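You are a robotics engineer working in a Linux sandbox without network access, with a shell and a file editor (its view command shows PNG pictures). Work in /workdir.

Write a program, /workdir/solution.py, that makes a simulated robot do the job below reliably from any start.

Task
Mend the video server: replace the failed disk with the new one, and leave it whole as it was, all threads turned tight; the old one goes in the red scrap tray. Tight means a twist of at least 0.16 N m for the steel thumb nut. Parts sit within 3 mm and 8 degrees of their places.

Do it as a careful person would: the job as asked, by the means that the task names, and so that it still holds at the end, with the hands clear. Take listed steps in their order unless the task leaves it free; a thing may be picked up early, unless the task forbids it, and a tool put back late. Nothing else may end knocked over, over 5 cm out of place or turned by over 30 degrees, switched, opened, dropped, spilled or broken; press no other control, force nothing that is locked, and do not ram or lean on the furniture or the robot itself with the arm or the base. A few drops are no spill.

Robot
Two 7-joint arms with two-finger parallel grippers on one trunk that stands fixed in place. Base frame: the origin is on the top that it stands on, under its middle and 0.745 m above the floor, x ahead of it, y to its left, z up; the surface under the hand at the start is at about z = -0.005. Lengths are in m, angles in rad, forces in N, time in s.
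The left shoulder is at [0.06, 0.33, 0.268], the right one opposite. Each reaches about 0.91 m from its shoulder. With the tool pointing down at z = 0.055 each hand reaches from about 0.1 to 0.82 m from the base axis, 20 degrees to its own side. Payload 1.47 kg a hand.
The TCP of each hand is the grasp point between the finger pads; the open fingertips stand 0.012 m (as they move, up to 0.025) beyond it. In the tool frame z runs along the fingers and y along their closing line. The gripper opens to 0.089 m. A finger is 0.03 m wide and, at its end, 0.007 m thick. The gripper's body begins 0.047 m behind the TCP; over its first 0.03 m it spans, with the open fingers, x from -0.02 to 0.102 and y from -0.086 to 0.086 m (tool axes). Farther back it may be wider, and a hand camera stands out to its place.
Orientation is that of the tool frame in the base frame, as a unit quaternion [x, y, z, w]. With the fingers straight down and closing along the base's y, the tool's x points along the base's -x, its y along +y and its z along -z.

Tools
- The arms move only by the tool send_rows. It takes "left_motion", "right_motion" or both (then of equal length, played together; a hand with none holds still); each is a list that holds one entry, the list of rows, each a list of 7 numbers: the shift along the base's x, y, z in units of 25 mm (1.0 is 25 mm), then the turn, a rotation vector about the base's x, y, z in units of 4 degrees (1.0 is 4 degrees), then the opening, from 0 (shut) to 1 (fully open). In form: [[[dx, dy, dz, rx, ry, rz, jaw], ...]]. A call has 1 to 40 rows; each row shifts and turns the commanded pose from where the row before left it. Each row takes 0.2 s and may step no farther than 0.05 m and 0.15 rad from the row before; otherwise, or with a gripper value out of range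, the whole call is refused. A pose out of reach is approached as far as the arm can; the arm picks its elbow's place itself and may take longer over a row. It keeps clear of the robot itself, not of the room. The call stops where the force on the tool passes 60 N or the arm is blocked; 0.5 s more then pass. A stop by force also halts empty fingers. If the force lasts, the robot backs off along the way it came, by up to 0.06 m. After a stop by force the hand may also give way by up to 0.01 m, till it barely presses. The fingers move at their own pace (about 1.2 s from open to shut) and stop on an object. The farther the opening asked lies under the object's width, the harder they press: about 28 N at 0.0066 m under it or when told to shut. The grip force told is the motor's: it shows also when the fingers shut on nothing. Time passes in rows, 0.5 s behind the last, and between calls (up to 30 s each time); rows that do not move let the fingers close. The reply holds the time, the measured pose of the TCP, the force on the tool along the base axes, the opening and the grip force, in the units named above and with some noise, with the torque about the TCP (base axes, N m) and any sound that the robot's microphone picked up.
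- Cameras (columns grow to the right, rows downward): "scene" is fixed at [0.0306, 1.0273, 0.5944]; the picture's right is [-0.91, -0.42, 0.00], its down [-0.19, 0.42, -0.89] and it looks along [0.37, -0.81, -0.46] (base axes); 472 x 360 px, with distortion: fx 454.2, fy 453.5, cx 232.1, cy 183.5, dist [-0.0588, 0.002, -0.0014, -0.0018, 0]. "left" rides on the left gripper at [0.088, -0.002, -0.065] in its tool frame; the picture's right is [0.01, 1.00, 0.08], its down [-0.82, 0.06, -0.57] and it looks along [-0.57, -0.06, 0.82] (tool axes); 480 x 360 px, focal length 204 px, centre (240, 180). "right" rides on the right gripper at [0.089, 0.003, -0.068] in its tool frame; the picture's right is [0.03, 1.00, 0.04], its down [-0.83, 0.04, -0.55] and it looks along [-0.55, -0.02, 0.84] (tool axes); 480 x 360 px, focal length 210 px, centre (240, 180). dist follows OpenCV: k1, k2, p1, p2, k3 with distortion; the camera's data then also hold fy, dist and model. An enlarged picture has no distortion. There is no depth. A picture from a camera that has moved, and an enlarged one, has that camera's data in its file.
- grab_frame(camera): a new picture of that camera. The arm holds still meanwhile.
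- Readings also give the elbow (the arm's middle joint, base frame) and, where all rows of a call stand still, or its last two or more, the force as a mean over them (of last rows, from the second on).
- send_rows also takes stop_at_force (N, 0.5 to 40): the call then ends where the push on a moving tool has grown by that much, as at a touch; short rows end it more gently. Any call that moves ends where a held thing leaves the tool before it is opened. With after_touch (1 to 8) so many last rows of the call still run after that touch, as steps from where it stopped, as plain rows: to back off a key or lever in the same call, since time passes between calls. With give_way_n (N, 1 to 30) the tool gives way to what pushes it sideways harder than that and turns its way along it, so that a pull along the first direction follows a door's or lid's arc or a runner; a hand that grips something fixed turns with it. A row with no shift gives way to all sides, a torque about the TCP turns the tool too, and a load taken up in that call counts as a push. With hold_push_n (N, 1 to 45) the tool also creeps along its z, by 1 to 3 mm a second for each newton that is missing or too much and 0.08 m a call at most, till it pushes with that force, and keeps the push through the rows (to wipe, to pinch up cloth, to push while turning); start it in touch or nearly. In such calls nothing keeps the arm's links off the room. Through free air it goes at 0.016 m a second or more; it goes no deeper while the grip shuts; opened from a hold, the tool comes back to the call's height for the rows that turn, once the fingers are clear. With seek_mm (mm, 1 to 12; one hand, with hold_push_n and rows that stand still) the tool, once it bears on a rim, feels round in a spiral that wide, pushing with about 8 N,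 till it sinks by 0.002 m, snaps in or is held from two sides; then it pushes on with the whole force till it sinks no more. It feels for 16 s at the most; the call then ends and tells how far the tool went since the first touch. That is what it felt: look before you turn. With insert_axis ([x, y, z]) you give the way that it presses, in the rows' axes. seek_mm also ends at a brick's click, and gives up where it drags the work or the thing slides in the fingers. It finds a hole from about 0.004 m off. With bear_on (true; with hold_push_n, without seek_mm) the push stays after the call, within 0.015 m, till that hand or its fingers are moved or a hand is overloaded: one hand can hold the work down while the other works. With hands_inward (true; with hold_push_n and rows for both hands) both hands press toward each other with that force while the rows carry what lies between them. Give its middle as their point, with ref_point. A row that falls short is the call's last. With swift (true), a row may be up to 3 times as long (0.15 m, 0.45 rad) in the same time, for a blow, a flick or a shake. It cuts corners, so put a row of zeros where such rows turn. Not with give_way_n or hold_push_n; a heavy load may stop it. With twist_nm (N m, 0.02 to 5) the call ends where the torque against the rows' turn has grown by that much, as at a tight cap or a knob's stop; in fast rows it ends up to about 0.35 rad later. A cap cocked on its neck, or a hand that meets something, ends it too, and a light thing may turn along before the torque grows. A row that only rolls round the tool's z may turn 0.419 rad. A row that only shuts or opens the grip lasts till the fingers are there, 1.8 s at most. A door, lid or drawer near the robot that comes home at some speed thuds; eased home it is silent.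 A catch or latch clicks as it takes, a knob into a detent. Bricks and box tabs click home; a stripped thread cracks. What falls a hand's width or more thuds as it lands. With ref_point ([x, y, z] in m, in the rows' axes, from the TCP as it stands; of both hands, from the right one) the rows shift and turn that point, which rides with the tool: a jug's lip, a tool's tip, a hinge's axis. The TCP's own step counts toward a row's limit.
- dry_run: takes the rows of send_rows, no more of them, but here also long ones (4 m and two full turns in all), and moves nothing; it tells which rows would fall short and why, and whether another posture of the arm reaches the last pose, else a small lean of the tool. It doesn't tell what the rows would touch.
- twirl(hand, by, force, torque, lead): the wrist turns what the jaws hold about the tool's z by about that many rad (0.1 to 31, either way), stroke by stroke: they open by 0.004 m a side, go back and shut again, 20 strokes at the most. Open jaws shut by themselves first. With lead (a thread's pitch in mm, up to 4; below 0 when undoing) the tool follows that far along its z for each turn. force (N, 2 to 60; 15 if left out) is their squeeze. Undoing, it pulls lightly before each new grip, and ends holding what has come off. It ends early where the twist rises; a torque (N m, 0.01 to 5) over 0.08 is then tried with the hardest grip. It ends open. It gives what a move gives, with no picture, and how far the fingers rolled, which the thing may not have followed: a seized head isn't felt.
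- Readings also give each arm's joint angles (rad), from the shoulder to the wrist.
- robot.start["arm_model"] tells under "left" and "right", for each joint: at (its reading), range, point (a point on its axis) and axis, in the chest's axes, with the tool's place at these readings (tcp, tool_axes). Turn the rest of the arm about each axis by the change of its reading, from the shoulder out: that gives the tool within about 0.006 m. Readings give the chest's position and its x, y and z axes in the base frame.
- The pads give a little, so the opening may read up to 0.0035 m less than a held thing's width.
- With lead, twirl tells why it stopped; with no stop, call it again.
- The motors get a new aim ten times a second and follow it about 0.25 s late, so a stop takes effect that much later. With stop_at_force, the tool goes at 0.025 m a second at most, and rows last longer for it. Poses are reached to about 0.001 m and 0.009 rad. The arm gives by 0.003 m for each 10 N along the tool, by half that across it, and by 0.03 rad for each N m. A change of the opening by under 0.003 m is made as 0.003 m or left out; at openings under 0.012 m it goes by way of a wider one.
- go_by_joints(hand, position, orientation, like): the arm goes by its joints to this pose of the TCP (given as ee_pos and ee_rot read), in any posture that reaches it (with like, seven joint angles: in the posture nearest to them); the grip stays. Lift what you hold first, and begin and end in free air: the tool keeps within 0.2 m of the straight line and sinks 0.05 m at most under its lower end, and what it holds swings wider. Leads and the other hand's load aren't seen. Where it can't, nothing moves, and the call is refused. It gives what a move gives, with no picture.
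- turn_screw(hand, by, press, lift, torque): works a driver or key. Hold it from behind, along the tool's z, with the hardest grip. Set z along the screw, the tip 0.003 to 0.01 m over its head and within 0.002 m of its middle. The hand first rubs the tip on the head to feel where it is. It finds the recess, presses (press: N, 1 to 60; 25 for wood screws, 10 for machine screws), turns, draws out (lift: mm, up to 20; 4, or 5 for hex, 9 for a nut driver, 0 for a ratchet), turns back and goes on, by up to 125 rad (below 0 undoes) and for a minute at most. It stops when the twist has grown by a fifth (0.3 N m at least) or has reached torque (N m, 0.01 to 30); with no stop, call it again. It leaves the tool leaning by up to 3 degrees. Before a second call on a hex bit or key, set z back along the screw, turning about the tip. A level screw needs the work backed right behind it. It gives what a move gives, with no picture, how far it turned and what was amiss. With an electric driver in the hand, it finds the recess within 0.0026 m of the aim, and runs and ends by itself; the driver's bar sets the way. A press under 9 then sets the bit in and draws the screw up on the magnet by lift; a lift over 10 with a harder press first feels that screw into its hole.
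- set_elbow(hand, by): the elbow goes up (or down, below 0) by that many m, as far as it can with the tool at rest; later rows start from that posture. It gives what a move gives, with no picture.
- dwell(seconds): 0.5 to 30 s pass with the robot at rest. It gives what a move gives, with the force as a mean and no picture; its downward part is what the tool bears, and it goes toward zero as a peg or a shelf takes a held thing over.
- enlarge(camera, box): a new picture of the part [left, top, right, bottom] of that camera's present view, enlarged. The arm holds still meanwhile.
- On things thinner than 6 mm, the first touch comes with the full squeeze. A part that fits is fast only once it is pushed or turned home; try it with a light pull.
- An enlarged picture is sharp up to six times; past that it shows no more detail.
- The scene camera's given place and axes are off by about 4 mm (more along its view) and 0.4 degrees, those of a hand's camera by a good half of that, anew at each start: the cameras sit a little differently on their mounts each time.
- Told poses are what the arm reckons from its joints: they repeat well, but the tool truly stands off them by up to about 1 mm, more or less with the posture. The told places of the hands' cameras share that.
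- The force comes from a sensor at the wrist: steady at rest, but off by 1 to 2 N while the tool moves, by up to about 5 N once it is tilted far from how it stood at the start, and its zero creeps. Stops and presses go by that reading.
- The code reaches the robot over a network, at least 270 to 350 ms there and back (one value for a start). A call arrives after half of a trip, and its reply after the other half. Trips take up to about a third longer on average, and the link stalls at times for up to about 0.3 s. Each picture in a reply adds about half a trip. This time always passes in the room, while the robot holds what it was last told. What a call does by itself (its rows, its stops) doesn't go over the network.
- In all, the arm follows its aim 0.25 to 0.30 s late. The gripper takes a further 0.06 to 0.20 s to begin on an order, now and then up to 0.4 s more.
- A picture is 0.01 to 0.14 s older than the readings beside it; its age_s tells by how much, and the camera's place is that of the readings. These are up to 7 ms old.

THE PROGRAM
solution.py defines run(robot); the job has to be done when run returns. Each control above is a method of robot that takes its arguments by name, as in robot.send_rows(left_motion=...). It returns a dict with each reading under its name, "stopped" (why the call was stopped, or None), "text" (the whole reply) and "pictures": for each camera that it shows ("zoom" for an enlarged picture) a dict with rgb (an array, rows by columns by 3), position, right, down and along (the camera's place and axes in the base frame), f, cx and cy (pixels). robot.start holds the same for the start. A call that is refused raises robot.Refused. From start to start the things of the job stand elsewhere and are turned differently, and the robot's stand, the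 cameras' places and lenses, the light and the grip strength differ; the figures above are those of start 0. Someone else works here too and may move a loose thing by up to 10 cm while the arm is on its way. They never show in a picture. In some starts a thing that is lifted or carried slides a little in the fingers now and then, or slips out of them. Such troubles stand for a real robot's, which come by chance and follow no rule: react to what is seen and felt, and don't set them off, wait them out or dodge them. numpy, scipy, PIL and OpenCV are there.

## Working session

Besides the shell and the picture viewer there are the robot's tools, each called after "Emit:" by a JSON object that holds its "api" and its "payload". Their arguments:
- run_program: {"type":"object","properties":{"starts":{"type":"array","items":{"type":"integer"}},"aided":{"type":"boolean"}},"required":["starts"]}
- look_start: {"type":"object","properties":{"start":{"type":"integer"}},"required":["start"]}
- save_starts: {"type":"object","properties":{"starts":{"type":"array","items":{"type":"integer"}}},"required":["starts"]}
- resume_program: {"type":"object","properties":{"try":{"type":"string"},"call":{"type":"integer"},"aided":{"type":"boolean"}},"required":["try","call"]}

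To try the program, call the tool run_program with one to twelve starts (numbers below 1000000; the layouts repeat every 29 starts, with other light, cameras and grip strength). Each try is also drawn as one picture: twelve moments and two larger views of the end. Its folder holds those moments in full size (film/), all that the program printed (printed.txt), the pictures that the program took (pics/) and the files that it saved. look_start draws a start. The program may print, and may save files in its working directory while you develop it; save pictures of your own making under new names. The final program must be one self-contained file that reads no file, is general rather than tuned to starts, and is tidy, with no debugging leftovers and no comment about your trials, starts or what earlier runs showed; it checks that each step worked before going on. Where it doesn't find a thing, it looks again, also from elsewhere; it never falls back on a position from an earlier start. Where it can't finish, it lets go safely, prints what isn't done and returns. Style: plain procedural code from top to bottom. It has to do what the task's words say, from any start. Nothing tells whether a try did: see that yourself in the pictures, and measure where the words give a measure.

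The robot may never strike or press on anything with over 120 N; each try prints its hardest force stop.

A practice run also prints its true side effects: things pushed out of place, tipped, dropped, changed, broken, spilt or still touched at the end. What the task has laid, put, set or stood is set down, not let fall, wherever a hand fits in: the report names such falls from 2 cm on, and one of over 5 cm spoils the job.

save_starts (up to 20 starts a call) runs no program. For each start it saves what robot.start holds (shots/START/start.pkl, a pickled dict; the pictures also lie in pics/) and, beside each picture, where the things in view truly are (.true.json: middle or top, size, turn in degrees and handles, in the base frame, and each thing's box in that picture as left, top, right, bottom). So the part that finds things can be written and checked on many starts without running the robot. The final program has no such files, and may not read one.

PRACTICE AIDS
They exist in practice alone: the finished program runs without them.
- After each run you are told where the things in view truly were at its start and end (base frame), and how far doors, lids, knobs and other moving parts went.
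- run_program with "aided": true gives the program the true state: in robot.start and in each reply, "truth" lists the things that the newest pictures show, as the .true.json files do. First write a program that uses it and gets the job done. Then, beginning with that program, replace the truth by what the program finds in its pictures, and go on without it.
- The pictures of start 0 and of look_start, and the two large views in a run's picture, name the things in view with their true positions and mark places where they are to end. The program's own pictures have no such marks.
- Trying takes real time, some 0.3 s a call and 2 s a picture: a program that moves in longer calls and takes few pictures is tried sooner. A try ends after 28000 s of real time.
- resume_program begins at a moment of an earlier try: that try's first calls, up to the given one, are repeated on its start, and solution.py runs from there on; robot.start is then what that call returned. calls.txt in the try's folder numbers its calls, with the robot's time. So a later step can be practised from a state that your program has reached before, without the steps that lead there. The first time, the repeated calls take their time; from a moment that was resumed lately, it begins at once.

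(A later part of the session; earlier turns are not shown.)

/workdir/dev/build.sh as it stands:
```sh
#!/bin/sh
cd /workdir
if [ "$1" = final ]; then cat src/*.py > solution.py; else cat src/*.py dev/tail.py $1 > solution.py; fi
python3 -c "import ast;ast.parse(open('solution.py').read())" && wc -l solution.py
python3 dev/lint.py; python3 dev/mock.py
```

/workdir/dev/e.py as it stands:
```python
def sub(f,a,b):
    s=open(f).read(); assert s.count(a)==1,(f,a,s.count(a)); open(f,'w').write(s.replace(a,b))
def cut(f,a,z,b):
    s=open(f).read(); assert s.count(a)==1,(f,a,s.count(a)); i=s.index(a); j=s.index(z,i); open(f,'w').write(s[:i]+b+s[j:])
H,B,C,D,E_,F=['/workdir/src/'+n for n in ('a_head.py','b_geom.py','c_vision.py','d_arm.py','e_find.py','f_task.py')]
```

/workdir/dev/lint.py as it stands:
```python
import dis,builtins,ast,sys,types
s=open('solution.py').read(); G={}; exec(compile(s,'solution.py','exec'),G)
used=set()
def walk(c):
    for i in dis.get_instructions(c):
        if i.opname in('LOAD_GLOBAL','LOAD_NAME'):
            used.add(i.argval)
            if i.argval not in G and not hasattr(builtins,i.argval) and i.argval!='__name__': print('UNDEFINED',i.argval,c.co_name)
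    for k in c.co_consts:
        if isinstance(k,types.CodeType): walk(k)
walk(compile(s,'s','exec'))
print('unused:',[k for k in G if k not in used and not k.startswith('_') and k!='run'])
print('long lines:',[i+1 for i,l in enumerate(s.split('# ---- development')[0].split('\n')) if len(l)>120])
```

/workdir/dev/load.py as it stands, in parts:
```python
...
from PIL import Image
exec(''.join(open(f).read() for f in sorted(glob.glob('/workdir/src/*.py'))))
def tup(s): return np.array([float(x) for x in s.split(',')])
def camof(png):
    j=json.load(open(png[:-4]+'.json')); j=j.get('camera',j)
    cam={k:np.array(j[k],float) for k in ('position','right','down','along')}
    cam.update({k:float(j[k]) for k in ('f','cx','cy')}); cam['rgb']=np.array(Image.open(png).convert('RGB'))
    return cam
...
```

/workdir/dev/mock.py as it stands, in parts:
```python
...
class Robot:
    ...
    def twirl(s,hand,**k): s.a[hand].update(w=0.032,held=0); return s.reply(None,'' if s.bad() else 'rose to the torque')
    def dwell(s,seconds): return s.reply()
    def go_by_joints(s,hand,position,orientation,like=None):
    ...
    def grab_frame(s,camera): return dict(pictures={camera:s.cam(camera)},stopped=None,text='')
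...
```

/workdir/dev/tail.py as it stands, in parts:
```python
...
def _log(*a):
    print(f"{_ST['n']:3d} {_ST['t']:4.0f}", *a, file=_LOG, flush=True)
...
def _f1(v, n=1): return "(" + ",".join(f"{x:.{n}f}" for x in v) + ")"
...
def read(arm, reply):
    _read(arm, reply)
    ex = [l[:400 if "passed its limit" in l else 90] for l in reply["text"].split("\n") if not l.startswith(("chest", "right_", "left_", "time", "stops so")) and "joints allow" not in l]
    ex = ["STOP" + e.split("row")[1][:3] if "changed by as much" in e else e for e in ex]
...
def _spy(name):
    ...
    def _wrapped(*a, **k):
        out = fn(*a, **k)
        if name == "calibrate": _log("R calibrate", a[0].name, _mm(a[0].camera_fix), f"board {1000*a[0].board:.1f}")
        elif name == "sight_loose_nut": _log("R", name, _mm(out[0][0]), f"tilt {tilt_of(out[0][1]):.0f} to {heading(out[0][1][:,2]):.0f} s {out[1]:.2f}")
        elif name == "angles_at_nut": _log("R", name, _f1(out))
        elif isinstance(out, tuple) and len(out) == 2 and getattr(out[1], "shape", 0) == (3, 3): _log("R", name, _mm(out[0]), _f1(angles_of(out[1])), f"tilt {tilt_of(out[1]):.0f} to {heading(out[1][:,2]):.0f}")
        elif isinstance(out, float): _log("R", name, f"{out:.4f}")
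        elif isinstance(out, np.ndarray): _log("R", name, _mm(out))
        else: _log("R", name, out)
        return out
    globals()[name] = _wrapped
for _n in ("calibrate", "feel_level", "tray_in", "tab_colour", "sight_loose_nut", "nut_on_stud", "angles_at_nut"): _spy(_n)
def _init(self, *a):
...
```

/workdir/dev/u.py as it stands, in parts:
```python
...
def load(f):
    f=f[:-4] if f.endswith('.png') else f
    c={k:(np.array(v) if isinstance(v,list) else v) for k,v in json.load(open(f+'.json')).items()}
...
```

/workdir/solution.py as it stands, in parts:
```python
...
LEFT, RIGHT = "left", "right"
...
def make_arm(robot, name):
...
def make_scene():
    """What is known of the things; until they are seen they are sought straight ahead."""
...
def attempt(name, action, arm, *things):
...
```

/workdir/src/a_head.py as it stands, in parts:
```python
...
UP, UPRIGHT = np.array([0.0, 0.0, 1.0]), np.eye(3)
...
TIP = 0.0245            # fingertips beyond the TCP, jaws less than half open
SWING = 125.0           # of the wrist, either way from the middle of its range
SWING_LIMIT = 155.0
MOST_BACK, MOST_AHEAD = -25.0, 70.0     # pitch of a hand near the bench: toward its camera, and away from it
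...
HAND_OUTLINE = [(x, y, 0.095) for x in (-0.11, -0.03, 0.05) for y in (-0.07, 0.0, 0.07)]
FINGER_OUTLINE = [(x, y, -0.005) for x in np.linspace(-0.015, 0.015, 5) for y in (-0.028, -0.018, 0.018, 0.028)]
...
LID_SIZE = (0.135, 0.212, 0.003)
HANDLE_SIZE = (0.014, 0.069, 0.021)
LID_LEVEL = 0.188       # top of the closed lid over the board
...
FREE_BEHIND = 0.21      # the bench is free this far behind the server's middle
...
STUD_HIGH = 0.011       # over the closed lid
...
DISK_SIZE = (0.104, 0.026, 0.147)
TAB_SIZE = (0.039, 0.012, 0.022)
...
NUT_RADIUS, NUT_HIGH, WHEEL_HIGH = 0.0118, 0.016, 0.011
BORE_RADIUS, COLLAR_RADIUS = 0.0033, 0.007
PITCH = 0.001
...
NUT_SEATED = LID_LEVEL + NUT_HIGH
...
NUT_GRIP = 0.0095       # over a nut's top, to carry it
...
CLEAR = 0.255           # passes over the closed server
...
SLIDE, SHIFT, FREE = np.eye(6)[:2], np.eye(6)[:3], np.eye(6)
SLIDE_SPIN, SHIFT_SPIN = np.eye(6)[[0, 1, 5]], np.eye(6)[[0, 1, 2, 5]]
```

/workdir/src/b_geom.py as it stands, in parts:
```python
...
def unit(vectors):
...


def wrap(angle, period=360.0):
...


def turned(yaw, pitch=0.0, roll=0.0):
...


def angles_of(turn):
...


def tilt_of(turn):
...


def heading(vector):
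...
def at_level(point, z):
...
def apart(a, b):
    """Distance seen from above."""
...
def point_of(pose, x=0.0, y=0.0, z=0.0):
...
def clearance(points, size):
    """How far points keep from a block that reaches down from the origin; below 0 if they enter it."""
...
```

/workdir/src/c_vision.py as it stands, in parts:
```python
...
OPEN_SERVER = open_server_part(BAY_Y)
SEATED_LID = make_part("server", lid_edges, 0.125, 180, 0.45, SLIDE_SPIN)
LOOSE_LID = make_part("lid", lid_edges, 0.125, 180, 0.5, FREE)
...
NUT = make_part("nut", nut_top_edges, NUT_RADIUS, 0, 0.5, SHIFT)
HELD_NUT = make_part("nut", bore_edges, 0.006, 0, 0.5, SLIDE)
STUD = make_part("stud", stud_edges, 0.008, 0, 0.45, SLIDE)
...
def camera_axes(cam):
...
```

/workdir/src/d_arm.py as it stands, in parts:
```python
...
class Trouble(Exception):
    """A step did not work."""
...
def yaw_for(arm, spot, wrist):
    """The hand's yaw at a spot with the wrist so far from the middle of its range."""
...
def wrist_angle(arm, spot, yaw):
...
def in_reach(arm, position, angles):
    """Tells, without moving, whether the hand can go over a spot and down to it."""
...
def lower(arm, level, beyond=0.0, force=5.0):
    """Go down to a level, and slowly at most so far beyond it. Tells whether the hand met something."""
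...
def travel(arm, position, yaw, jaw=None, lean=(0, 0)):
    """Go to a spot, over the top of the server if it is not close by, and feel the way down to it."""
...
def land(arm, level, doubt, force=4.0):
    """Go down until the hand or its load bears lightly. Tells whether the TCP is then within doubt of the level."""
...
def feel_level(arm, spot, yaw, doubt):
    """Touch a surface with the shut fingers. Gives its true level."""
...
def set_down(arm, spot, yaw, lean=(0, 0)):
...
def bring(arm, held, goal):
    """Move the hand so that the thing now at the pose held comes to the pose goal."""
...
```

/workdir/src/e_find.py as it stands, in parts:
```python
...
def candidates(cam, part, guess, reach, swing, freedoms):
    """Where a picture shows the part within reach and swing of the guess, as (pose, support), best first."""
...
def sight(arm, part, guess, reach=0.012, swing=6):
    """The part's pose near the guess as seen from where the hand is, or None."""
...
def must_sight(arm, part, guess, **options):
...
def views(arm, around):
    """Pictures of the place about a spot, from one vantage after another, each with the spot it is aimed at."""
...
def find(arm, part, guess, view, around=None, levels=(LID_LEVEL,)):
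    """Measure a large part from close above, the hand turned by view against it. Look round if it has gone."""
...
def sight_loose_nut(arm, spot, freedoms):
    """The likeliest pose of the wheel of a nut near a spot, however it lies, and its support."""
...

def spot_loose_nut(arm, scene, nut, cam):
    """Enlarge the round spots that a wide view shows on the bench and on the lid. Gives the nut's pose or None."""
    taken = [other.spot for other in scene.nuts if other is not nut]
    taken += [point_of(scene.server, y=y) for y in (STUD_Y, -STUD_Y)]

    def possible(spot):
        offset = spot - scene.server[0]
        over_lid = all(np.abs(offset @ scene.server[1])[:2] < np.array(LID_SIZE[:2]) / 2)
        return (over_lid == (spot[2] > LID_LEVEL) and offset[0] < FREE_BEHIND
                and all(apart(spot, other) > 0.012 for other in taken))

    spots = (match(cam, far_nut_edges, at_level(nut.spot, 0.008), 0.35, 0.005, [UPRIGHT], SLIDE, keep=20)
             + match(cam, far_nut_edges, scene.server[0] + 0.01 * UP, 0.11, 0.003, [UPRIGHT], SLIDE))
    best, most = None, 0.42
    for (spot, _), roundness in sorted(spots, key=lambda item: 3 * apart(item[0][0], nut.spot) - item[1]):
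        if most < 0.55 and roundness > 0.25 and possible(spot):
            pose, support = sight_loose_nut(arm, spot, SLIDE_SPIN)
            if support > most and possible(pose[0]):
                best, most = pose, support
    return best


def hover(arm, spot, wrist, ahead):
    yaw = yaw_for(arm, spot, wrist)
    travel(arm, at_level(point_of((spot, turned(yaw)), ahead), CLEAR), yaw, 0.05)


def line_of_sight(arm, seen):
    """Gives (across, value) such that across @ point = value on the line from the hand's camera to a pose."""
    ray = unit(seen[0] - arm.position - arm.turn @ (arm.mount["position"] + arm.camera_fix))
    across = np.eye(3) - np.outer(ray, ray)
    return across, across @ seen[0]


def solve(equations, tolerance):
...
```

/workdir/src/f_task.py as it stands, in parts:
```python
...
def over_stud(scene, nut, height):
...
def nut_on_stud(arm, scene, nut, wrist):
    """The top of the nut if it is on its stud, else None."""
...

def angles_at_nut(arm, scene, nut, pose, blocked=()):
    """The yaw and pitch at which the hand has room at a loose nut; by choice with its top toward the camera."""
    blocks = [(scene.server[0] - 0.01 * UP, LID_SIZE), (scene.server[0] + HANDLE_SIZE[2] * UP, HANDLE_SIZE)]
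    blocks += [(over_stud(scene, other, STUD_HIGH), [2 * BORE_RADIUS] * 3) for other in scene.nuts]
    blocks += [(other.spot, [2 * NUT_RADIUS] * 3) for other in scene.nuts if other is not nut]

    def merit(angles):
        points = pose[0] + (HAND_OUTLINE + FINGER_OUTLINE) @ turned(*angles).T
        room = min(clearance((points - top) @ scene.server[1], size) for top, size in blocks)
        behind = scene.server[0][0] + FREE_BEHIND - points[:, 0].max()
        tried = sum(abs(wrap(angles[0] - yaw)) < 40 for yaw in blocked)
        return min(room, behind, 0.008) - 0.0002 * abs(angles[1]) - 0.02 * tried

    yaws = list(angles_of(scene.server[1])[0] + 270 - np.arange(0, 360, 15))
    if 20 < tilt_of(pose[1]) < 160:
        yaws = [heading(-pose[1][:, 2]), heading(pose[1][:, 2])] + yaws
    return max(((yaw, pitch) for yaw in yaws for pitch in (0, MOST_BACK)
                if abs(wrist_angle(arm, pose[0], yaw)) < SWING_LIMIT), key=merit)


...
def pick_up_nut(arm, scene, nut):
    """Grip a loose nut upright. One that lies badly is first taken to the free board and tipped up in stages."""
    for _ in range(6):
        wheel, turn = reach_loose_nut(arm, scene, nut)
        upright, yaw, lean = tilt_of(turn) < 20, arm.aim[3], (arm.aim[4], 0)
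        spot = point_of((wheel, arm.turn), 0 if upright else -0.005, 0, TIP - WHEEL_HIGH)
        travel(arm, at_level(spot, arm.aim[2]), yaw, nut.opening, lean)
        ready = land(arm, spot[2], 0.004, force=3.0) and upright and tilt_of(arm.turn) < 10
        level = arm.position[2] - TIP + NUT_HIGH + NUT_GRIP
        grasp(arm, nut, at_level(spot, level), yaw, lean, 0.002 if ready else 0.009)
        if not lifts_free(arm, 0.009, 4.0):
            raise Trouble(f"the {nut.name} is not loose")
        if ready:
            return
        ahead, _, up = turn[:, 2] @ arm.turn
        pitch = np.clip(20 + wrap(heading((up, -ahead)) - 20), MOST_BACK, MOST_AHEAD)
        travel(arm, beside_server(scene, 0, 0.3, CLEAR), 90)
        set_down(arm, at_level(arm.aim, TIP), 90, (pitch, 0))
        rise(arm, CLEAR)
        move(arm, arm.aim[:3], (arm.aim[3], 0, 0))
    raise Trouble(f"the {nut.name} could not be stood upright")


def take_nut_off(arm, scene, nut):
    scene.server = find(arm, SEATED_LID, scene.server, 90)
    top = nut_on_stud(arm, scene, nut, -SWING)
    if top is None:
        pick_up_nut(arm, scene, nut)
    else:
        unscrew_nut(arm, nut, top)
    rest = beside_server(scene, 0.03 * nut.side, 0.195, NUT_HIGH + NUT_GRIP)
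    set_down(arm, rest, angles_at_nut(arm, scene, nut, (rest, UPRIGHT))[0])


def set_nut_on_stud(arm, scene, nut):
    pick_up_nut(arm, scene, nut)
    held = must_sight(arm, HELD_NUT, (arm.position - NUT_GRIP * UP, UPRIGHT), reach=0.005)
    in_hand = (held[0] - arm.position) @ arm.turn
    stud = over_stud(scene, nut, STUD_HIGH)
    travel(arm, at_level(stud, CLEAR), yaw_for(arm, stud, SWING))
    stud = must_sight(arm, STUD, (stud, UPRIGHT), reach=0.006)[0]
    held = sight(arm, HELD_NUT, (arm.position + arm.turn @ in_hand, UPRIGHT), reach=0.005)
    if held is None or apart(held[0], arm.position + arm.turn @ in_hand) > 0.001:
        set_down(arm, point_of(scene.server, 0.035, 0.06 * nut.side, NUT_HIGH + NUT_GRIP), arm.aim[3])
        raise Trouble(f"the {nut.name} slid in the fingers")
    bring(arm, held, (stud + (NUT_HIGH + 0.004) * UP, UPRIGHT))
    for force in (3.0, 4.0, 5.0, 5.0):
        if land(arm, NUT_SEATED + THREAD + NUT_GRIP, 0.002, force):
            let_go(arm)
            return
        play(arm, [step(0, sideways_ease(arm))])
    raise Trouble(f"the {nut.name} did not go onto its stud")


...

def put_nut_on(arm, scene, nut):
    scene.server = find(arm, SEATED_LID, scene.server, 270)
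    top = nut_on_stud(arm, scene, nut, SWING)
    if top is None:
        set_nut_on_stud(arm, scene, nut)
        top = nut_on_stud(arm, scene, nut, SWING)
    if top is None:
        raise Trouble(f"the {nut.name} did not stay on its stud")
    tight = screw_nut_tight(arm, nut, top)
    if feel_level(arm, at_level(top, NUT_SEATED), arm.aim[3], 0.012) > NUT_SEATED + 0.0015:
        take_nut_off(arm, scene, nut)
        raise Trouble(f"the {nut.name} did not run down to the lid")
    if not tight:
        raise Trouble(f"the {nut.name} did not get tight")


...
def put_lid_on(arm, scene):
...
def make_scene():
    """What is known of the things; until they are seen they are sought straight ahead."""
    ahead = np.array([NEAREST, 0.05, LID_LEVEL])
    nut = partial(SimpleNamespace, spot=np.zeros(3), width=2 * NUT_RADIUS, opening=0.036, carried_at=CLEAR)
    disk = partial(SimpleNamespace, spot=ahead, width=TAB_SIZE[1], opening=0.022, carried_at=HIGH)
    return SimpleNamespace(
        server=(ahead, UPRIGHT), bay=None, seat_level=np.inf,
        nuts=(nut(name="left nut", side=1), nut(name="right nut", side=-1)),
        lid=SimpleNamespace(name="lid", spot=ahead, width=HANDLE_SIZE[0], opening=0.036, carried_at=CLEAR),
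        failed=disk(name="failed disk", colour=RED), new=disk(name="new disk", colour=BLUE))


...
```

```bash
cd /workdir && grep -l "SEATED_LID = " src/*; python3 - <<'E'
exec(open('dev/e.py').read())
import glob
P=[f for f in glob.glob('/workdir/src/*.py') if 'SEATED_LID = ' in open(f).read()][0]
sub(P,'lid_edges, 0.125, 180, 0.45, SLIDE_SPIN)','lid_edges, 0.125, 180, 0.45, FREE)')
sub(P,'bore_edges, 0.006, 0, 0.5, SLIDE)','bore_edges, 0.006, 0, 0.5, SHIFT)')
sub(H,'BORE_RADIUS, COLLAR_RADIUS = 0.0033, 0.007','BORE_RADIUS, COLLAR_RADIUS = 0.00335, 0.007')
cut(E_,'    best, most = None, 0.42','def hover','''    best, most = None, -np.inf
    for (spot, _), roundness in sorted(spots, key=lambda item: 3 * apart(item[0][0], nut.spot) - item[1]):
        if most < 0.5 and roundness > 0.25 and possible(spot):
            pose, support = sight_loose_nut(arm, spot, SLIDE_SPIN)
            belief = support - 0.4 * apart(spot, nut.spot) - 0.05 * len(yaws_tried(nut, spot))
            if support > 0.4 and belief > most and possible(pose[0]):
                best, most = pose, belief
    return best


''')
sub(E_,'def spot_loose_nut(','''def sight_nut_again(arm, known, freedoms):
    """The nut's pose as seen from here, or None. A faint fit counts if it bears out the known pose."""
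    pose, support = sight_loose_nut(arm, known[0], freedoms)
    same = apart(pose[0], known[0]) < 0.007 and pose[1][:, 2] @ known[1][:, 2] > 0.95
    return pose if support > (0.27 if same else 0.45) else None


def yaws_tried(nut, spot):
    """Those at which the hand has gone for the nut at this spot in vain."""
    return [yaw for where, yaw in nut.tried if apart(where, spot) < 0.02]


def spot_loose_nut(''')
cut(E_,'def line_of_sight','    across = np.eye(3)','''def ray_to(arm, seen):
    return unit(seen[0] - arm.position - arm.turn @ (arm.mount["position"] + arm.camera_fix))


def line_of_sight(arm, seen):
    """Gives (across, value) such that across @ point = value on the line from the hand's camera to a pose."""
    ray = ray_to(arm, seen)
''')
cut(F,'def angles_at_nut','        level = arm.position[2] - TIP + NUT_HIGH','''def stances_at_nut(arm, scene, nut, pose):
    """The (yaw, pitch, shift along its x) at which the hand has room at a loose nut, best first.

    By choice the hand is upright and centred, with the nut's top toward the camera.
    """
    blocks = [(scene.server[0] - 0.01 * UP, LID_SIZE), (scene.server[0] + HANDLE_SIZE[2] * UP, HANDLE_SIZE),
              (scene.failed.spot, np.add(DISK_SIZE, 0.03))]
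    blocks += [(over_stud(scene, other, STUD_HIGH), [2 * BORE_RADIUS] * 3) for other in scene.nuts]
    blocks += [(other.spot, [2 * NUT_RADIUS] * 3) for other in scene.nuts if other is not nut]

    def room(yaw, pitch, shift):
        points = pose[0] + np.add(HAND_OUTLINE + FINGER_OUTLINE, (shift, 0, 0)) @ turned(yaw, pitch).T
        behind = scene.server[0][0] + FREE_BEHIND - points[:, 0].max()
        return min(behind, *(clearance((points - top) @ scene.server[1], size) for top, size in blocks))

    def merit(stance):
        yaw, pitch, shift = stance
        misses = sum(abs(wrap(yaw - tried)) < 40 for tried in yaws_tried(nut, pose[0]))
        return min(room(*stance), 0.008) - 0.0002 * abs(pitch) - 0.3 * abs(shift) - 0.01 * misses

    yaws = list(angles_of(scene.server[1])[0] + 270 - np.arange(0, 360, 15))
    if 20 < tilt_of(pose[1]) < 160:
        yaws = [heading(-pose[1][:, 2]), heading(pose[1][:, 2])] + yaws
    stances = [max(((yaw, pitch, shift) for shift in (0, -0.006, -0.012)), key=merit)
               for yaw in yaws for pitch in (0, MOST_BACK) if abs(wrist_angle(arm, pose[0], yaw)) < SWING_LIMIT]
    return sorted((stance for stance in stances if room(*stance) > -0.008), key=merit, reverse=True)


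def reach_loose_nut(arm, scene, nut):
    """Find the nut and bring the open fingers close over it. Gives its pose and the shift to grip it with."""
    for cam, _ in views(arm, nut.spot):
        pose = spot_loose_nut(arm, scene, nut, cam)
        for yaw, pitch, shift in stances_at_nut(arm, scene, nut, pose) if pose else ():
            spot = point_of((pose[0], turned(yaw, pitch)), shift, 0, TIP)
            if in_reach(arm, spot - 0.02 * UP, (yaw, pitch, 0)):
                break
        else:
            continue
        nut.tried.append((pose[0], yaw))
        travel(arm, at_level(spot, CLEAR), yaw, 0.05, (pitch, 0))
        pose = sight_nut_again(arm, pose, SLIDE_SPIN)
        if pose and not lower(arm, spot[2] + 0.03, force=3.0):
            pose = sight_nut_again(arm, pose, SHIFT_SPIN)
            if pose:
                return pose, shift
    raise Trouble(f"the {nut.name} was not found within reach")


def pick_up_nut(arm, scene, nut):
    """Grip a loose nut upright. One that lies badly is first taken to the free board and tipped up in stages."""
    for _ in range(6):
        (wheel, turn), shift = reach_loose_nut(arm, scene, nut)
        yaw, lean = arm.aim[3], (arm.aim[4], 0)
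        if tilt_of(turn) > 20:
            shift = min(shift, -0.005)
        spot = point_of((wheel, arm.turn), shift, 0, TIP - WHEEL_HIGH)
        travel(arm, at_level(spot, arm.aim[2]), yaw, nut.opening, lean)
        ready = land(arm, spot[2], 0.004, force=3.0) and shift == 0 and tilt_of(arm.turn) < 10
''')
sub(F,'''            raise Trouble(f"the {nut.name} is not loose")
''','''            raise Trouble(f"the {nut.name} is not loose")
        nut.tried.clear()
''')
sub(F,'''    scene.server = find(arm, SEATED_LID, scene.server, 90)
''','''    look_at_lid(arm, scene, 90)
''')
sub(F,'def take_nut_off(','''def look_at_lid(arm, scene, view):
    """Measure the closed server by its lid. Gives the pose of the lid's handle."""
    lid = find(arm, SEATED_LID, scene.server, view)
    scene.server = at_level(lid[0], LID_LEVEL), turned(angles_of(lid[1])[0])
    return point_of(lid, z=HANDLE_SIZE[2])


def take_nut_off(''')
sub(F,'Gives the pose of the lid\'s handle.','Gives the top of the lid\'s handle.')
sub(F,'''    set_down(arm, rest, angles_at_nut(arm, scene, nut, (rest, UPRIGHT))[0])
''','''    while any(other is not nut and apart(other.spot, rest) < 0.05 for other in scene.nuts):
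        rest[1] += 0.01
    set_down(arm, rest, angles_of(scene.server[1])[0] + 270)
''')
cut(F,'def set_nut_on_stud','        set_down(arm, point_of(scene.server, 0.035','''def held_nut(arm):
    """The top of the held nut, or None if it is not at the height at which it was gripped."""
    level = arm.position[2] - NUT_GRIP
    seen = sight(arm, HELD_NUT, (at_level(arm.position, level), UPRIGHT), reach=0.005)
    if seen is None or abs(seen[0][2] - level) > 0.002:
        return None
    ray = ray_to(arm, seen)
    return seen[0] + (level - seen[0][2]) / ray[2] * ray


def set_nut_on_stud(arm, scene, nut):
    pick_up_nut(arm, scene, nut)
    first = held_nut(arm)
    stud = over_stud(scene, nut, STUD_HIGH)
    travel(arm, at_level(stud, CLEAR), yaw_for(arm, stud, SWING))
    stud = must_sight(arm, STUD, (stud, UPRIGHT), reach=0.006)[0]
    held = held_nut(arm)
    if first is None or held is None or apart(first, held) > 0.001:
''')
sub(F,'"""The top of the held nut, or None','"""The top of the held nut in the hand\'s frame, or None')
sub(F,'    return seen[0] + (level - seen[0][2]) / ray[2] * ray','    return (seen[0] + (level - seen[0][2]) / ray[2] * ray - arm.position) @ arm.turn')
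sub(F,'    bring(arm, held, (stud + (NUT_HIGH','    bring(arm, (arm.position + arm.turn @ held, UPRIGHT), (stud + (NUT_HIGH')
cut(F,'def put_nut_on','    if top is None:\n        raise Trouble(f"the {nut.name} did not stay','''def nut_on_flat_lid(arm, scene, nut):
    """The top of the nut if it is on its stud, else None. A lid that does not lie flat is put on anew."""
    handle, highest = look_at_lid(arm, scene, 270), LID_LEVEL + HANDLE_SIZE[2] + 0.003
    if handle[2] < highest or feel_level(arm, handle, arm.aim[3], 0.012) < highest:
        return nut_on_stud(arm, scene, nut, SWING)
    if nut.spot[2] > LID_LEVEL:
        take_nut_off(arm, scene, nut)
    put_lid_on(arm, scene)
    raise Trouble("the lid did not lie flat")


def put_nut_on(arm, scene, nut):
    top = nut_on_flat_lid(arm, scene, nut)
    if top is None:
        set_nut_on_stud(arm, scene, nut)
        top = nut_on_flat_lid(arm, scene, nut)
''')
sub(F,'> NUT_SEATED + 0.0015:','> NUT_SEATED + 0.001:')
sub(F,'spot=ahead, width=TAB_SIZE[1]','spot=np.zeros(3), width=TAB_SIZE[1]')
sub(F,'nuts=(nut(name="left nut", side=1), nut(name="right nut", side=-1)),','nuts=(nut(name="left nut", side=1, tried=[]), nut(name="right nut", side=-1, tried=[])),')
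# dev tools
sub('dev/mock.py','    def dwell(s,seconds)','''    def dry_run(s,left_motion=None,right_motion=None):
        rows=(left_motion or right_motion)[0]; assert len(rows)<=40 and all(len(r)==7 for r in rows)
        return dict(text='short' if s.bad() else 'every row is in reach',stopped=None)
    def dwell(s,seconds)''')
sub('dev/tail.py','elif name == "angles_at_nut": _log("R", name, _f1(out))','elif name == "stances_at_nut": _log("R", name, len(out), [_f1(o, 3) for o in out[:3]])')
sub('dev/tail.py','"nut_on_stud", "angles_at_nut")','"nut_on_stud", "stances_at_nut", "in_reach", "held_nut", "look_at_lid")')
E
sh dev/build.sh; grep -n "every row" runs/042_start2003/probe.txt | head -1
```

```text
src/c_vision.py
1293 solution.py
unused: []
long lines: []
mock: 223 calls 570s: The server is mended.
mock faults ok
3:0.18 0.31 180 -25 every row is in reach ['stopped', 'text', 'every row is in reach', 'pictures']
```

```bash
cd /workdir && cat > dev/mkrs.py <<'E'
# usage: mkrs.py run_dir nut_x nut_y nut_middle_z  -> prints the left camera_fix
exec(open('/workdir/dev/load.py').read())
def fix_of(d,top):
    P=sorted(glob.glob(d+'/pics/*.png')); m=camof(d+'/pics/000_left.png')
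    i=[k for k,p in enumerate(P) if p.endswith('left.png') and '000' not in p[-13:]][0]; eq=[]
    for p in P[i+1:i+5]:
        cam=camof(p); turn=camera_axes(cam).T@camera_axes(m)
        seen=candidates(cam,NUT,(np.array(top),UPRIGHT),0.024,6,SHIFT)[0][0]
        ray=unit(seen[0]-cam['position']); A=np.eye(3)-np.outer(ray,ray)
        eq.append((np.hstack([A,-A@turn]),A@seen[0]))
    return solve(eq+[(np.eye(6)[2],top[2])],0.001).round(5).tolist()
for s,top in (('2002',(.391,.229,.2102)),('2003',(.319,.208,.2112)),('2005',(.327,.238,.2132)),('2006',(.396,.218,.2052))):
    print(s,fix_of('runs/036_start'+s,top))
E
python3 dev/mkrs.py; sed -n 272,286p runs/036_start2006/calls.txt | tr '\n' ';'
```

```text
2002 [0.39074, 0.22952, 0.2102, 0.00328, -0.00159, -0.00226]
2003 [0.31816, 0.20782, 0.2112, 0.00191, -0.00222, -0.00126]
2005 [0.32695, 0.23861, 0.2132, 0.00018, 0.00078, 0.00563]
2006 [0.3955, 0.21758, 0.2052, 0.00117, 0.00036, 0.00497]
272 730.9 s send_rows;273 731.9 s send_rows;274 733.7 s send_rows;275 735.8 s send_rows;276 736.0 s enlarge;277 739.0 s send_rows;278 740.8 s send_rows;279 742.2 s send_rows;280 743.3 s send_rows;281 743.5 s enlarge;282 745.2 s send_rows;283 745.5 s enlarge;284 752.9 s send_rows;285 753.2 s grab_frame;286 753.7 s enlarge;
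```

```bash
cd /workdir && cat > dev/rs.py <<'E'

_CASES = {  # time: board, fix, server xy yaw, left nut spot, right nut spot, nuts to do
    745.7: (0.0062, (0.00328, -0.00159, -0.00226), (.377, .1365, -8), (.408, .331, .025), (.364, .044, .218), (1, 0)),
    603.8: (0.0072, (0.00191, -0.00222, -0.00126), (.325, .114, 4), (.365, .309, .025), (.305, .309, .025), (1,)),
    605.6: (0.0092, (0.00018, 0.00078, 0.00563), (.346, .1465, 12), (.377, .342, .025), (.366, .058, .219), (1,)),
    740.8: (0.0012, (0.00117, 0.00036, 0.00497), (.39, .124, -4), (.396, .218, .255), (.384, .03, .218), (0,)),
}
def _run(robot):
    start = dict(robot.start, pictures={LEFT: robot.grab_frame(camera=LEFT)["pictures"][LEFT]})
    board, fix, server, ls, rs, todo = _CASES[min(_CASES, key=lambda t: abs(t - start["time_s"]))]
    robot.__dict__["start"] = start
    left, scene = make_arm(robot, LEFT), make_scene()
    left.board, left.camera_fix, left.jaw = board, np.array(fix), 0.036
    read(left, start); left.aim = left.place.copy()
    scene.server = np.array([*server[:2], LID_LEVEL]), turned(server[2])
    scene.lid.spot = scene.server[0] + 0.027 * UP
    scene.failed.spot = point_of(scene.server, y=-0.31)
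    scene.nuts[0].spot, scene.nuts[1].spot = np.array(ls), np.array(rs)
    print([attempt("nut", put_nut_on, left, scene, scene.nuts[i]) for i in todo])
    attempt("park", park, left)
E
sh dev/build.sh && cat dev/rs.py >> solution.py; cat dev/l.sh
```

```text
1293 solution.py
unused: []
long lines: []
mock: 223 calls 570s: The server is mended.
mock faults ok
#!/bin/sh
# l.sh start from to [pattern]
d=$1; case $d in runs*) ;; *) d=$(ls -d runs/*_start$1 | tail -1);; esac
awk -v a=$2 -v b=$3 '$1>=a && $1<=b' $d/log.txt | grep -E "${4:- (M|V|R|X) }" | sed 's/ M / /; s/_edges//; s/ (0.0,0.0,0.0)//; s/ [0-9.]*s$//; s/^ *//; s/  */ /g' | cut -c1-${5:-140}
```

Emit:
{"api": "resume_program", "payload": {"try": "036_start2003", "call": 225}}

```text
start 2003: the program ran to its end; ended at 894 s after 125 calls; force stops 0; side effects: none; picture: runs/043_start2003/film.png
truly, at the start (base frame, m): server lid middle [0.325, 0.114, 0.203], turned -86.0 degrees; new disk middle [0.32, -0.104, 0.091], turned 90.0 degrees; steel thumb nut middle [0.319, 0.208, 0.202], turned -86.0 degrees; steel thumb nut middle [0.331, 0.02, 0.202], turned -86.0 degrees; red scrap tray top [0.309, -0.252, 0.01], turned 90.0 degrees; video server middle [0.325, 0.114, 0.106], turned -86.0 degrees; red scrap tray middle [0.309, -0.252, 0.023], turned 90.0 degrees; grey kitting board middle [0.32, 0.086, 0.021], turned -90.0 degrees
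truly, at the end (base frame, m): server lid middle [0.325, 0.114, 0.203], turned -86.0 degrees; steel thumb nut middle [0.366, 0.31, 0.014], turned -1.0 degrees; steel thumb nut middle [0.331, 0.02, 0.202], turned 166.0 degrees; failed disk middle [0.306, -0.255, 0.094], turned -90.0 degrees; red scrap tray top [0.309, -0.252, 0.01], turned 90.0 degrees; red scrap tray middle [0.309, -0.252, 0.023], turned 90.0 degrees; server leaflet middle [0.611, 0.449, 0.129], turned -89.0 degrees; teal t-shirt middle [0.506, -0.518, 0.041], its own corners (two of the hem, then the upper outer ends) [[0.505, -0.647, 0.002], [0.483, -0.507, 0.001], [0.633, -0.617, 0.001], [0.445, -0.594, 0.001]], the middle of its top edge [0.537, -0.386, 0.004], 13% lying open; grey tote middle [0.526, -0.518, 0.039], turned 0.0 degrees; video server middle [0.325, 0.114, 0.105], turned -86.0 degrees
nut: the right nut slid in the fingers
[True]
```

Emit:
{"api": "resume_program", "payload": {"try": "036_start2006", "call": 278}}

```text
start 2006: the program ran to its end; ended at 982 s after 91 calls; force stops 0; side effects: none; picture: runs/044_start2006/film.png
truly, at the start (base frame, m): server lid middle [0.39, 0.124, 0.197], turned -94.0 degrees; new disk middle [0.388, -0.044, 0.085], turned 94.0 degrees; steel thumb nut middle [0.396, 0.218, 0.196], turned -94.0 degrees; steel thumb nut middle [0.384, 0.03, 0.196], turned -94.0 degrees; red scrap tray top [0.398, -0.162, 0.004], turned 91.0 degrees; video server middle [0.39, 0.124, 0.1], turned -94.0 degrees; grey kitting board middle [0.375, 0.146, 0.015], turned -86.0 degrees; red scrap tray middle [0.398, -0.162, 0.017], turned 91.0 degrees
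truly, at the end (base frame, m): server lid middle [0.391, 0.124, 0.197], turned -93.0 degrees; steel thumb nut middle [0.396, 0.218, 0.196], turned 179.0 degrees; steel thumb nut middle [0.384, 0.03, 0.196], turned -17.0 degrees; failed disk middle [0.398, -0.161, 0.089], turned -90.0 degrees; red scrap tray top [0.398, -0.162, 0.004], turned 91.0 degrees; red scrap tray middle [0.398, -0.162, 0.017], turned 91.0 degrees; server leaflet middle [0.643, 0.506, 0.123], turned -89.0 degrees; teal t-shirt middle [0.599, -0.446, 0.035], its own corners (two of the hem, then the upper outer ends) [[0.607, -0.575, -0.004], [0.576, -0.436, -0.004], [0.732, -0.537, -0.004], [0.544, -0.526, -0.005]], the middle of its top edge [0.622, -0.312, -0.001], 13% lying open; video server middle [0.39, 0.124, 0.1], turned -94.0 degrees; grey tote middle [0.62, -0.444, 0.038], turned 4.0 degrees
[True]
```

```bash
cd /workdir; tail -3 solution.py; sh dev/l.sh runs/043_start2003 0 200 "held_nut|bore|look_at|stances|TROUB|R sight" 120; grep -c "in_reach False" runs/043_start2003/log.txt; echo; sh dev/l.sh runs/044_start2006 0 200 "held_nut|bore|stances|TROUB|land<pick|lifts_free|grasp " 130
```

```text
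    scene.nuts[0].spot, scene.nuts[1].spot = np.array(ls), np.array(rs)
    print([attempt("nut", put_nut_on, left, scene, scene.nuts[i]) for i in todo])
    attempt("park", park, left)
4 608 R look_at_lid (324.2,114.4,209.0)
9 618 R sight_loose_nut (218.4,290.5,8.0) tilt 0 to 0 s 0.79
9 618 R stances_at_nut 30 ['(273.620,0.000,0.000)', '(258.620,0.000,0.000)', '(228.620,0.000,0.000)']
28 631 R sight_loose_nut (216.9,289.2,8.0) tilt 0 to 0 s 0.79
30 641 R sight_loose_nut (218.7,291.1,11.1) tilt 0 to 0 s 0.70
48 688 R sight_loose_nut (335.9,421.2,8.0) tilt 0 to 0 s 0.81
48 688 R stances_at_nut 42 ['(273.620,0.000,0.000)', '(258.620,0.000,0.000)', '(243.620,0.000,0.000)']
51 692 R sight_loose_nut (335.0,421.2,8.0) tilt 0 to 0 s 0.79
53 702 R sight_loose_nut (335.5,422.9,11.4) tilt 0 to 0 s 0.65
60 714 V bore (335.6,422.3,25.5) d(0.1,-0.7,1.9) (0.92,0.92,0.92,0.31)
60 714 R held_nut (2.2,0.2,-9.5)
64 722 V bore (329.6,20.0,247.1) d(0.1,0.1,2.1) (0.91,0.36,0.31,0.30)
64 722 R held_nut None
68 732 X TROUBLE the right nut slid in the fingers
71 735 R look_at_lid (324.2,114.1,209.0)
76 747 R sight_loose_nut (363.5,56.1,198.0) tilt 0 to 0 s 0.80
76 747 R stances_at_nut 42 ['(273.668,0.000,0.000)', '(243.668,0.000,0.000)', '(228.668,0.000,0.000)']
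79 756 R sight_loose_nut (363.1,55.7,198.0) tilt 0 to 0 s 0.75
81 758 R sight_loose_nut (363.1,56.5,198.9) tilt 0 to 0 s 0.67
88 770 V bore (363.5,56.0,213.1) d(-0.2,-0.6,1.1) (0.93,0.93,0.93,0.93)
88 770 R held_nut (1.3,0.0,-9.3)
92 773 V bore (329.9,19.9,246.8) d(0.2,0.3,1.7) (0.91,0.38,0.31,0.28)
92 773 R held_nut (1.7,0.0,-9.6)
100 785 R look_at_lid (323.6,114.6,208.9)
16

21 765 R stances_at_nut 5 ['(266.479,-25.000,-0.012)', '(251.479,-25.000,-0.012)', '(-78.521,-25.000,-0.012)']
29 786 l land<pick_up_nut (401.8,259.5,27.3) (266.5,-25.0,-0.1) F(0.4,-0.8,2.5) T-0.07 w35.6 
31 788 l set_jaw<grasp (402.0,259.5,28.4) (266.6,-25.0,-0.2) F(0.9,-0.7,0.1) T-0.04 w24.0 
32 790 l lifts_free<pick_up_nut (402.5,263.6,36.6) (266.5,-24.9,-0.1) F(0.8,-0.8,-0.5) T-0.05 w24.0 
44 827 R stances_at_nut 40 ['(266.479,0.000,0.000)', '(251.479,0.000,0.000)', '(236.479,0.000,0.000)']
52 847 l land<pick_up_nut (391.4,442.6,23.1) (266.4,0.1,-0.1) F(0.0,-0.6,2.3) T-0.01 w36.0 
54 850 l set_jaw<grasp (390.9,442.7,24.9) (266.5,0.2,-0.2) F(0.3,-1.0,1.7) T-0.01 w23.6 
55 852 l lifts_free<pick_up_nut (390.8,443.1,33.4) (266.5,0.2,-0.2) F(0.7,-0.7,-0.8) T0.00 w23.6 
56 852 V bore (390.4,442.1,24.8) d(-0.4,-1.0,0.9) (0.92,0.92,0.34,0.29)
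56 852 R held_nut (2.2,-0.1,-9.7)
60 858 V bore (396.0,217.5,246.7) d(0.2,-0.4,1.0) (0.91,0.91,0.91,0.27)
60 858 R held_nut (1.8,-0.1,-9.4)
74 878 l set_jaw<grasp (395.5,217.8,223.6) (286.6,-0.2,-0.0) F(0.1,-1.0,0.2) T-0.01 w24.0 
```

Emit:
{"api": "resume_program", "payload": {"try": "036_start2005", "call": 234}}

```text
start 2005: the program ran to its end; ended at 1233 s after 313 calls; force stops 1, the hardest at 67 N; side effects: none; picture: runs/045_start2005/film.png
truly, at the start (base frame, m): server lid middle [0.346, 0.146, 0.205], turned -78.0 degrees; new disk middle [0.348, -0.03, 0.093], turned 94.0 degrees; steel thumb nut middle [0.327, 0.238, 0.204], turned -78.0 degrees; steel thumb nut middle [0.365, 0.054, 0.204], turned -78.0 degrees; red scrap tray top [0.364, -0.17, 0.012], turned 97.0 degrees; red scrap tray middle [0.364, -0.17, 0.025], turned 97.0 degrees; teal t-shirt middle [0.56, -0.432, 0.043], its own corners (two of the hem, then the upper outer ends) [[0.568, -0.561, 0.004], [0.536, -0.422, 0.004], [0.693, -0.523, 0.003], [0.504, -0.512, 0.003]], the middle of its top edge [0.583, -0.298, 0.007], 13% lying open; video server middle [0.346, 0.146, 0.108], turned -78.0 degrees; grey tote middle [0.581, -0.431, 0.044], turned 4.0 degrees
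truly, at the end (base frame, m): server lid middle [0.346, 0.147, 0.205], turned -78.0 degrees; steel thumb nut middle [0.377, 0.342, 0.016], turned 8.0 degrees; steel thumb nut middle [0.365, 0.054, 0.204], turned 3.0 degrees; failed disk middle [0.363, -0.171, 0.096], turned -84.0 degrees; red scrap tray top [0.364, -0.17, 0.012], turned 97.0 degrees; red scrap tray middle [0.364, -0.17, 0.025], turned 97.0 degrees; server leaflet middle [0.604, 0.478, 0.131], turned -84.0 degrees; teal t-shirt middle [0.56, -0.432, 0.043], its own corners (two of the hem, then the upper outer ends) [[0.568, -0.561, 0.004], [0.536, -0.422, 0.004], [0.693, -0.523, 0.003], [0.504, -0.512, 0.003]], the middle of its top edge [0.583, -0.298, 0.007], 13% lying open; grey tote middle [0.581, -0.431, 0.044], turned 4.0 degrees; video server middle [0.346, 0.146, 0.108], turned -78.0 degrees
nut: the right nut did not stay on its stud
[True]
```

Emit:
{"api": "resume_program", "payload": {"try": "036_start2002", "call": 278}}

```text
start 2002: the program ran to its end; ended at 1396 s after 232 calls; force stops 0; side effects: none; picture: runs/046_start2002/film.png
truly, at the start (base frame, m): server lid middle [0.377, 0.136, 0.202], turned -98.0 degrees; new disk middle [0.352, -0.056, 0.09], turned 85.0 degrees; steel thumb nut middle [0.391, 0.229, 0.201], turned -98.0 degrees; steel thumb nut middle [0.364, 0.043, 0.201], turned -98.0 degrees; red scrap tray top [0.34, -0.2, 0.009], turned 88.0 degrees; terminal block middle [0.468, 0.326, 0.748], turned -95.0 degrees; relay middle [0.425, -0.087, 0.749], turned -95.0 degrees; terminal block middle [0.471, 0.363, 0.748], turned -95.0 degrees; brass thumb nut middle [0.419, -0.157, 0.743], turned -95.0 degrees; video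 server middle [0.377, 0.136, 0.105], turned -98.0 degrees; steel power box middle [0.552, 0.119, 0.773], turned -95.0 degrees; green kitting board middle [0.552, 0.119, 0.735], turned -95.0 degrees; terminal block middle [0.474, 0.4, 0.748], turned -95.0 degrees; terminal block middle [0.477, 0.437, 0.748], turned -95.0 degrees; red scrap tray middle [0.34, -0.2, 0.022], turned 88.0 degrees; terminal block middle [0.48, 0.474, 0.748], turned -95.0 degrees
truly, at the end (base frame, m): server lid middle [0.377, 0.138, 0.202], turned -98.0 degrees; steel thumb nut middle [0.391, 0.229, 0.201], turned 43.0 degrees; steel thumb nut middle [0.364, 0.043, 0.201], turned 16.0 degrees; failed disk middle [0.34, -0.201, 0.094], turned -92.0 degrees; red scrap tray top [0.34, -0.2, 0.009], turned 88.0 degrees; red scrap tray middle [0.34, -0.2, 0.022], turned 88.0 degrees; teal t-shirt middle [0.502, -0.485, 0.04], its own corners (two of the hem, then the upper outer ends) [[0.491, -0.613, 0.001], [0.48, -0.471, 0.0], [0.62, -0.594, 0.0], [0.436, -0.555, 0.0]], the middle of its top edge [0.545, -0.355, 0.004], 13% lying open; grey tote middle [0.523, -0.486, 0.039], turned -5.0 degrees; video server middle [0.378, 0.136, 0.105], turned -98.0 degrees; terminal block middle [0.48, 0.474, 0.748], turned -95.0 degrees; terminal block middle [0.477, 0.437, 0.748], turned -95.0 degrees; terminal block middle [0.483, 0.51, 0.748], turned -95.0 degrees; terminal block middle [0.474, 0.4, 0.748], turned -95.0 degrees; server leaflet middle [0.693, 0.445, 0.128], turned -94.0 degrees
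nut: the lid did not lie flat
nut: the left nut slid in the fingers
nut: the left nut slid in the fingers
[True, True]
```

```bash
cd /workdir; ls runs | tail -20; cat dev/build.sh; cat dev/l.sh; wc -l src/*
```

```text
036_start2003
036_start2004
036_start2005
036_start2006
036_start2007
036_start2025
036_start2026
036_start2027
036_start2028
036_start2029
037_start2002
038_start2005
039_start2005
040_start2002
041_start2002
042_start2003
043_start2003
044_start2006
045_start2005
046_start2002
#!/bin/sh
cd /workdir
if [ "$1" = final ]; then cat src/*.py > solution.py; else cat src/*.py dev/tail.py $1 > solution.py; fi
python3 -c "import ast;ast.parse(open('solution.py').read())" && wc -l solution.py
python3 dev/lint.py; python3 dev/mock.py
#!/bin/sh
# l.sh start from to [pattern]
d=$1; case $d in runs*) ;; *) d=$(ls -d runs/*_start$1 | tail -1);; esac
awk -v a=$2 -v b=$3 '$1>=a && $1<=b' $d/log.txt | grep -E "${4:- (M|V|R|X) }" | sed 's/ M / /; s/_edges//; s/ (0.0,0.0,0.0)//; s/ [0-9.]*s$//; s/^ *//; s/  */ /g' | cut -c1-${5:-140}
   70 src/a_head.py
   50 src/b_geom.py
  226 src/c_vision.py
  250 src/d_arm.py
  199 src/e_find.py
  431 src/f_task.py
 1226 total
```

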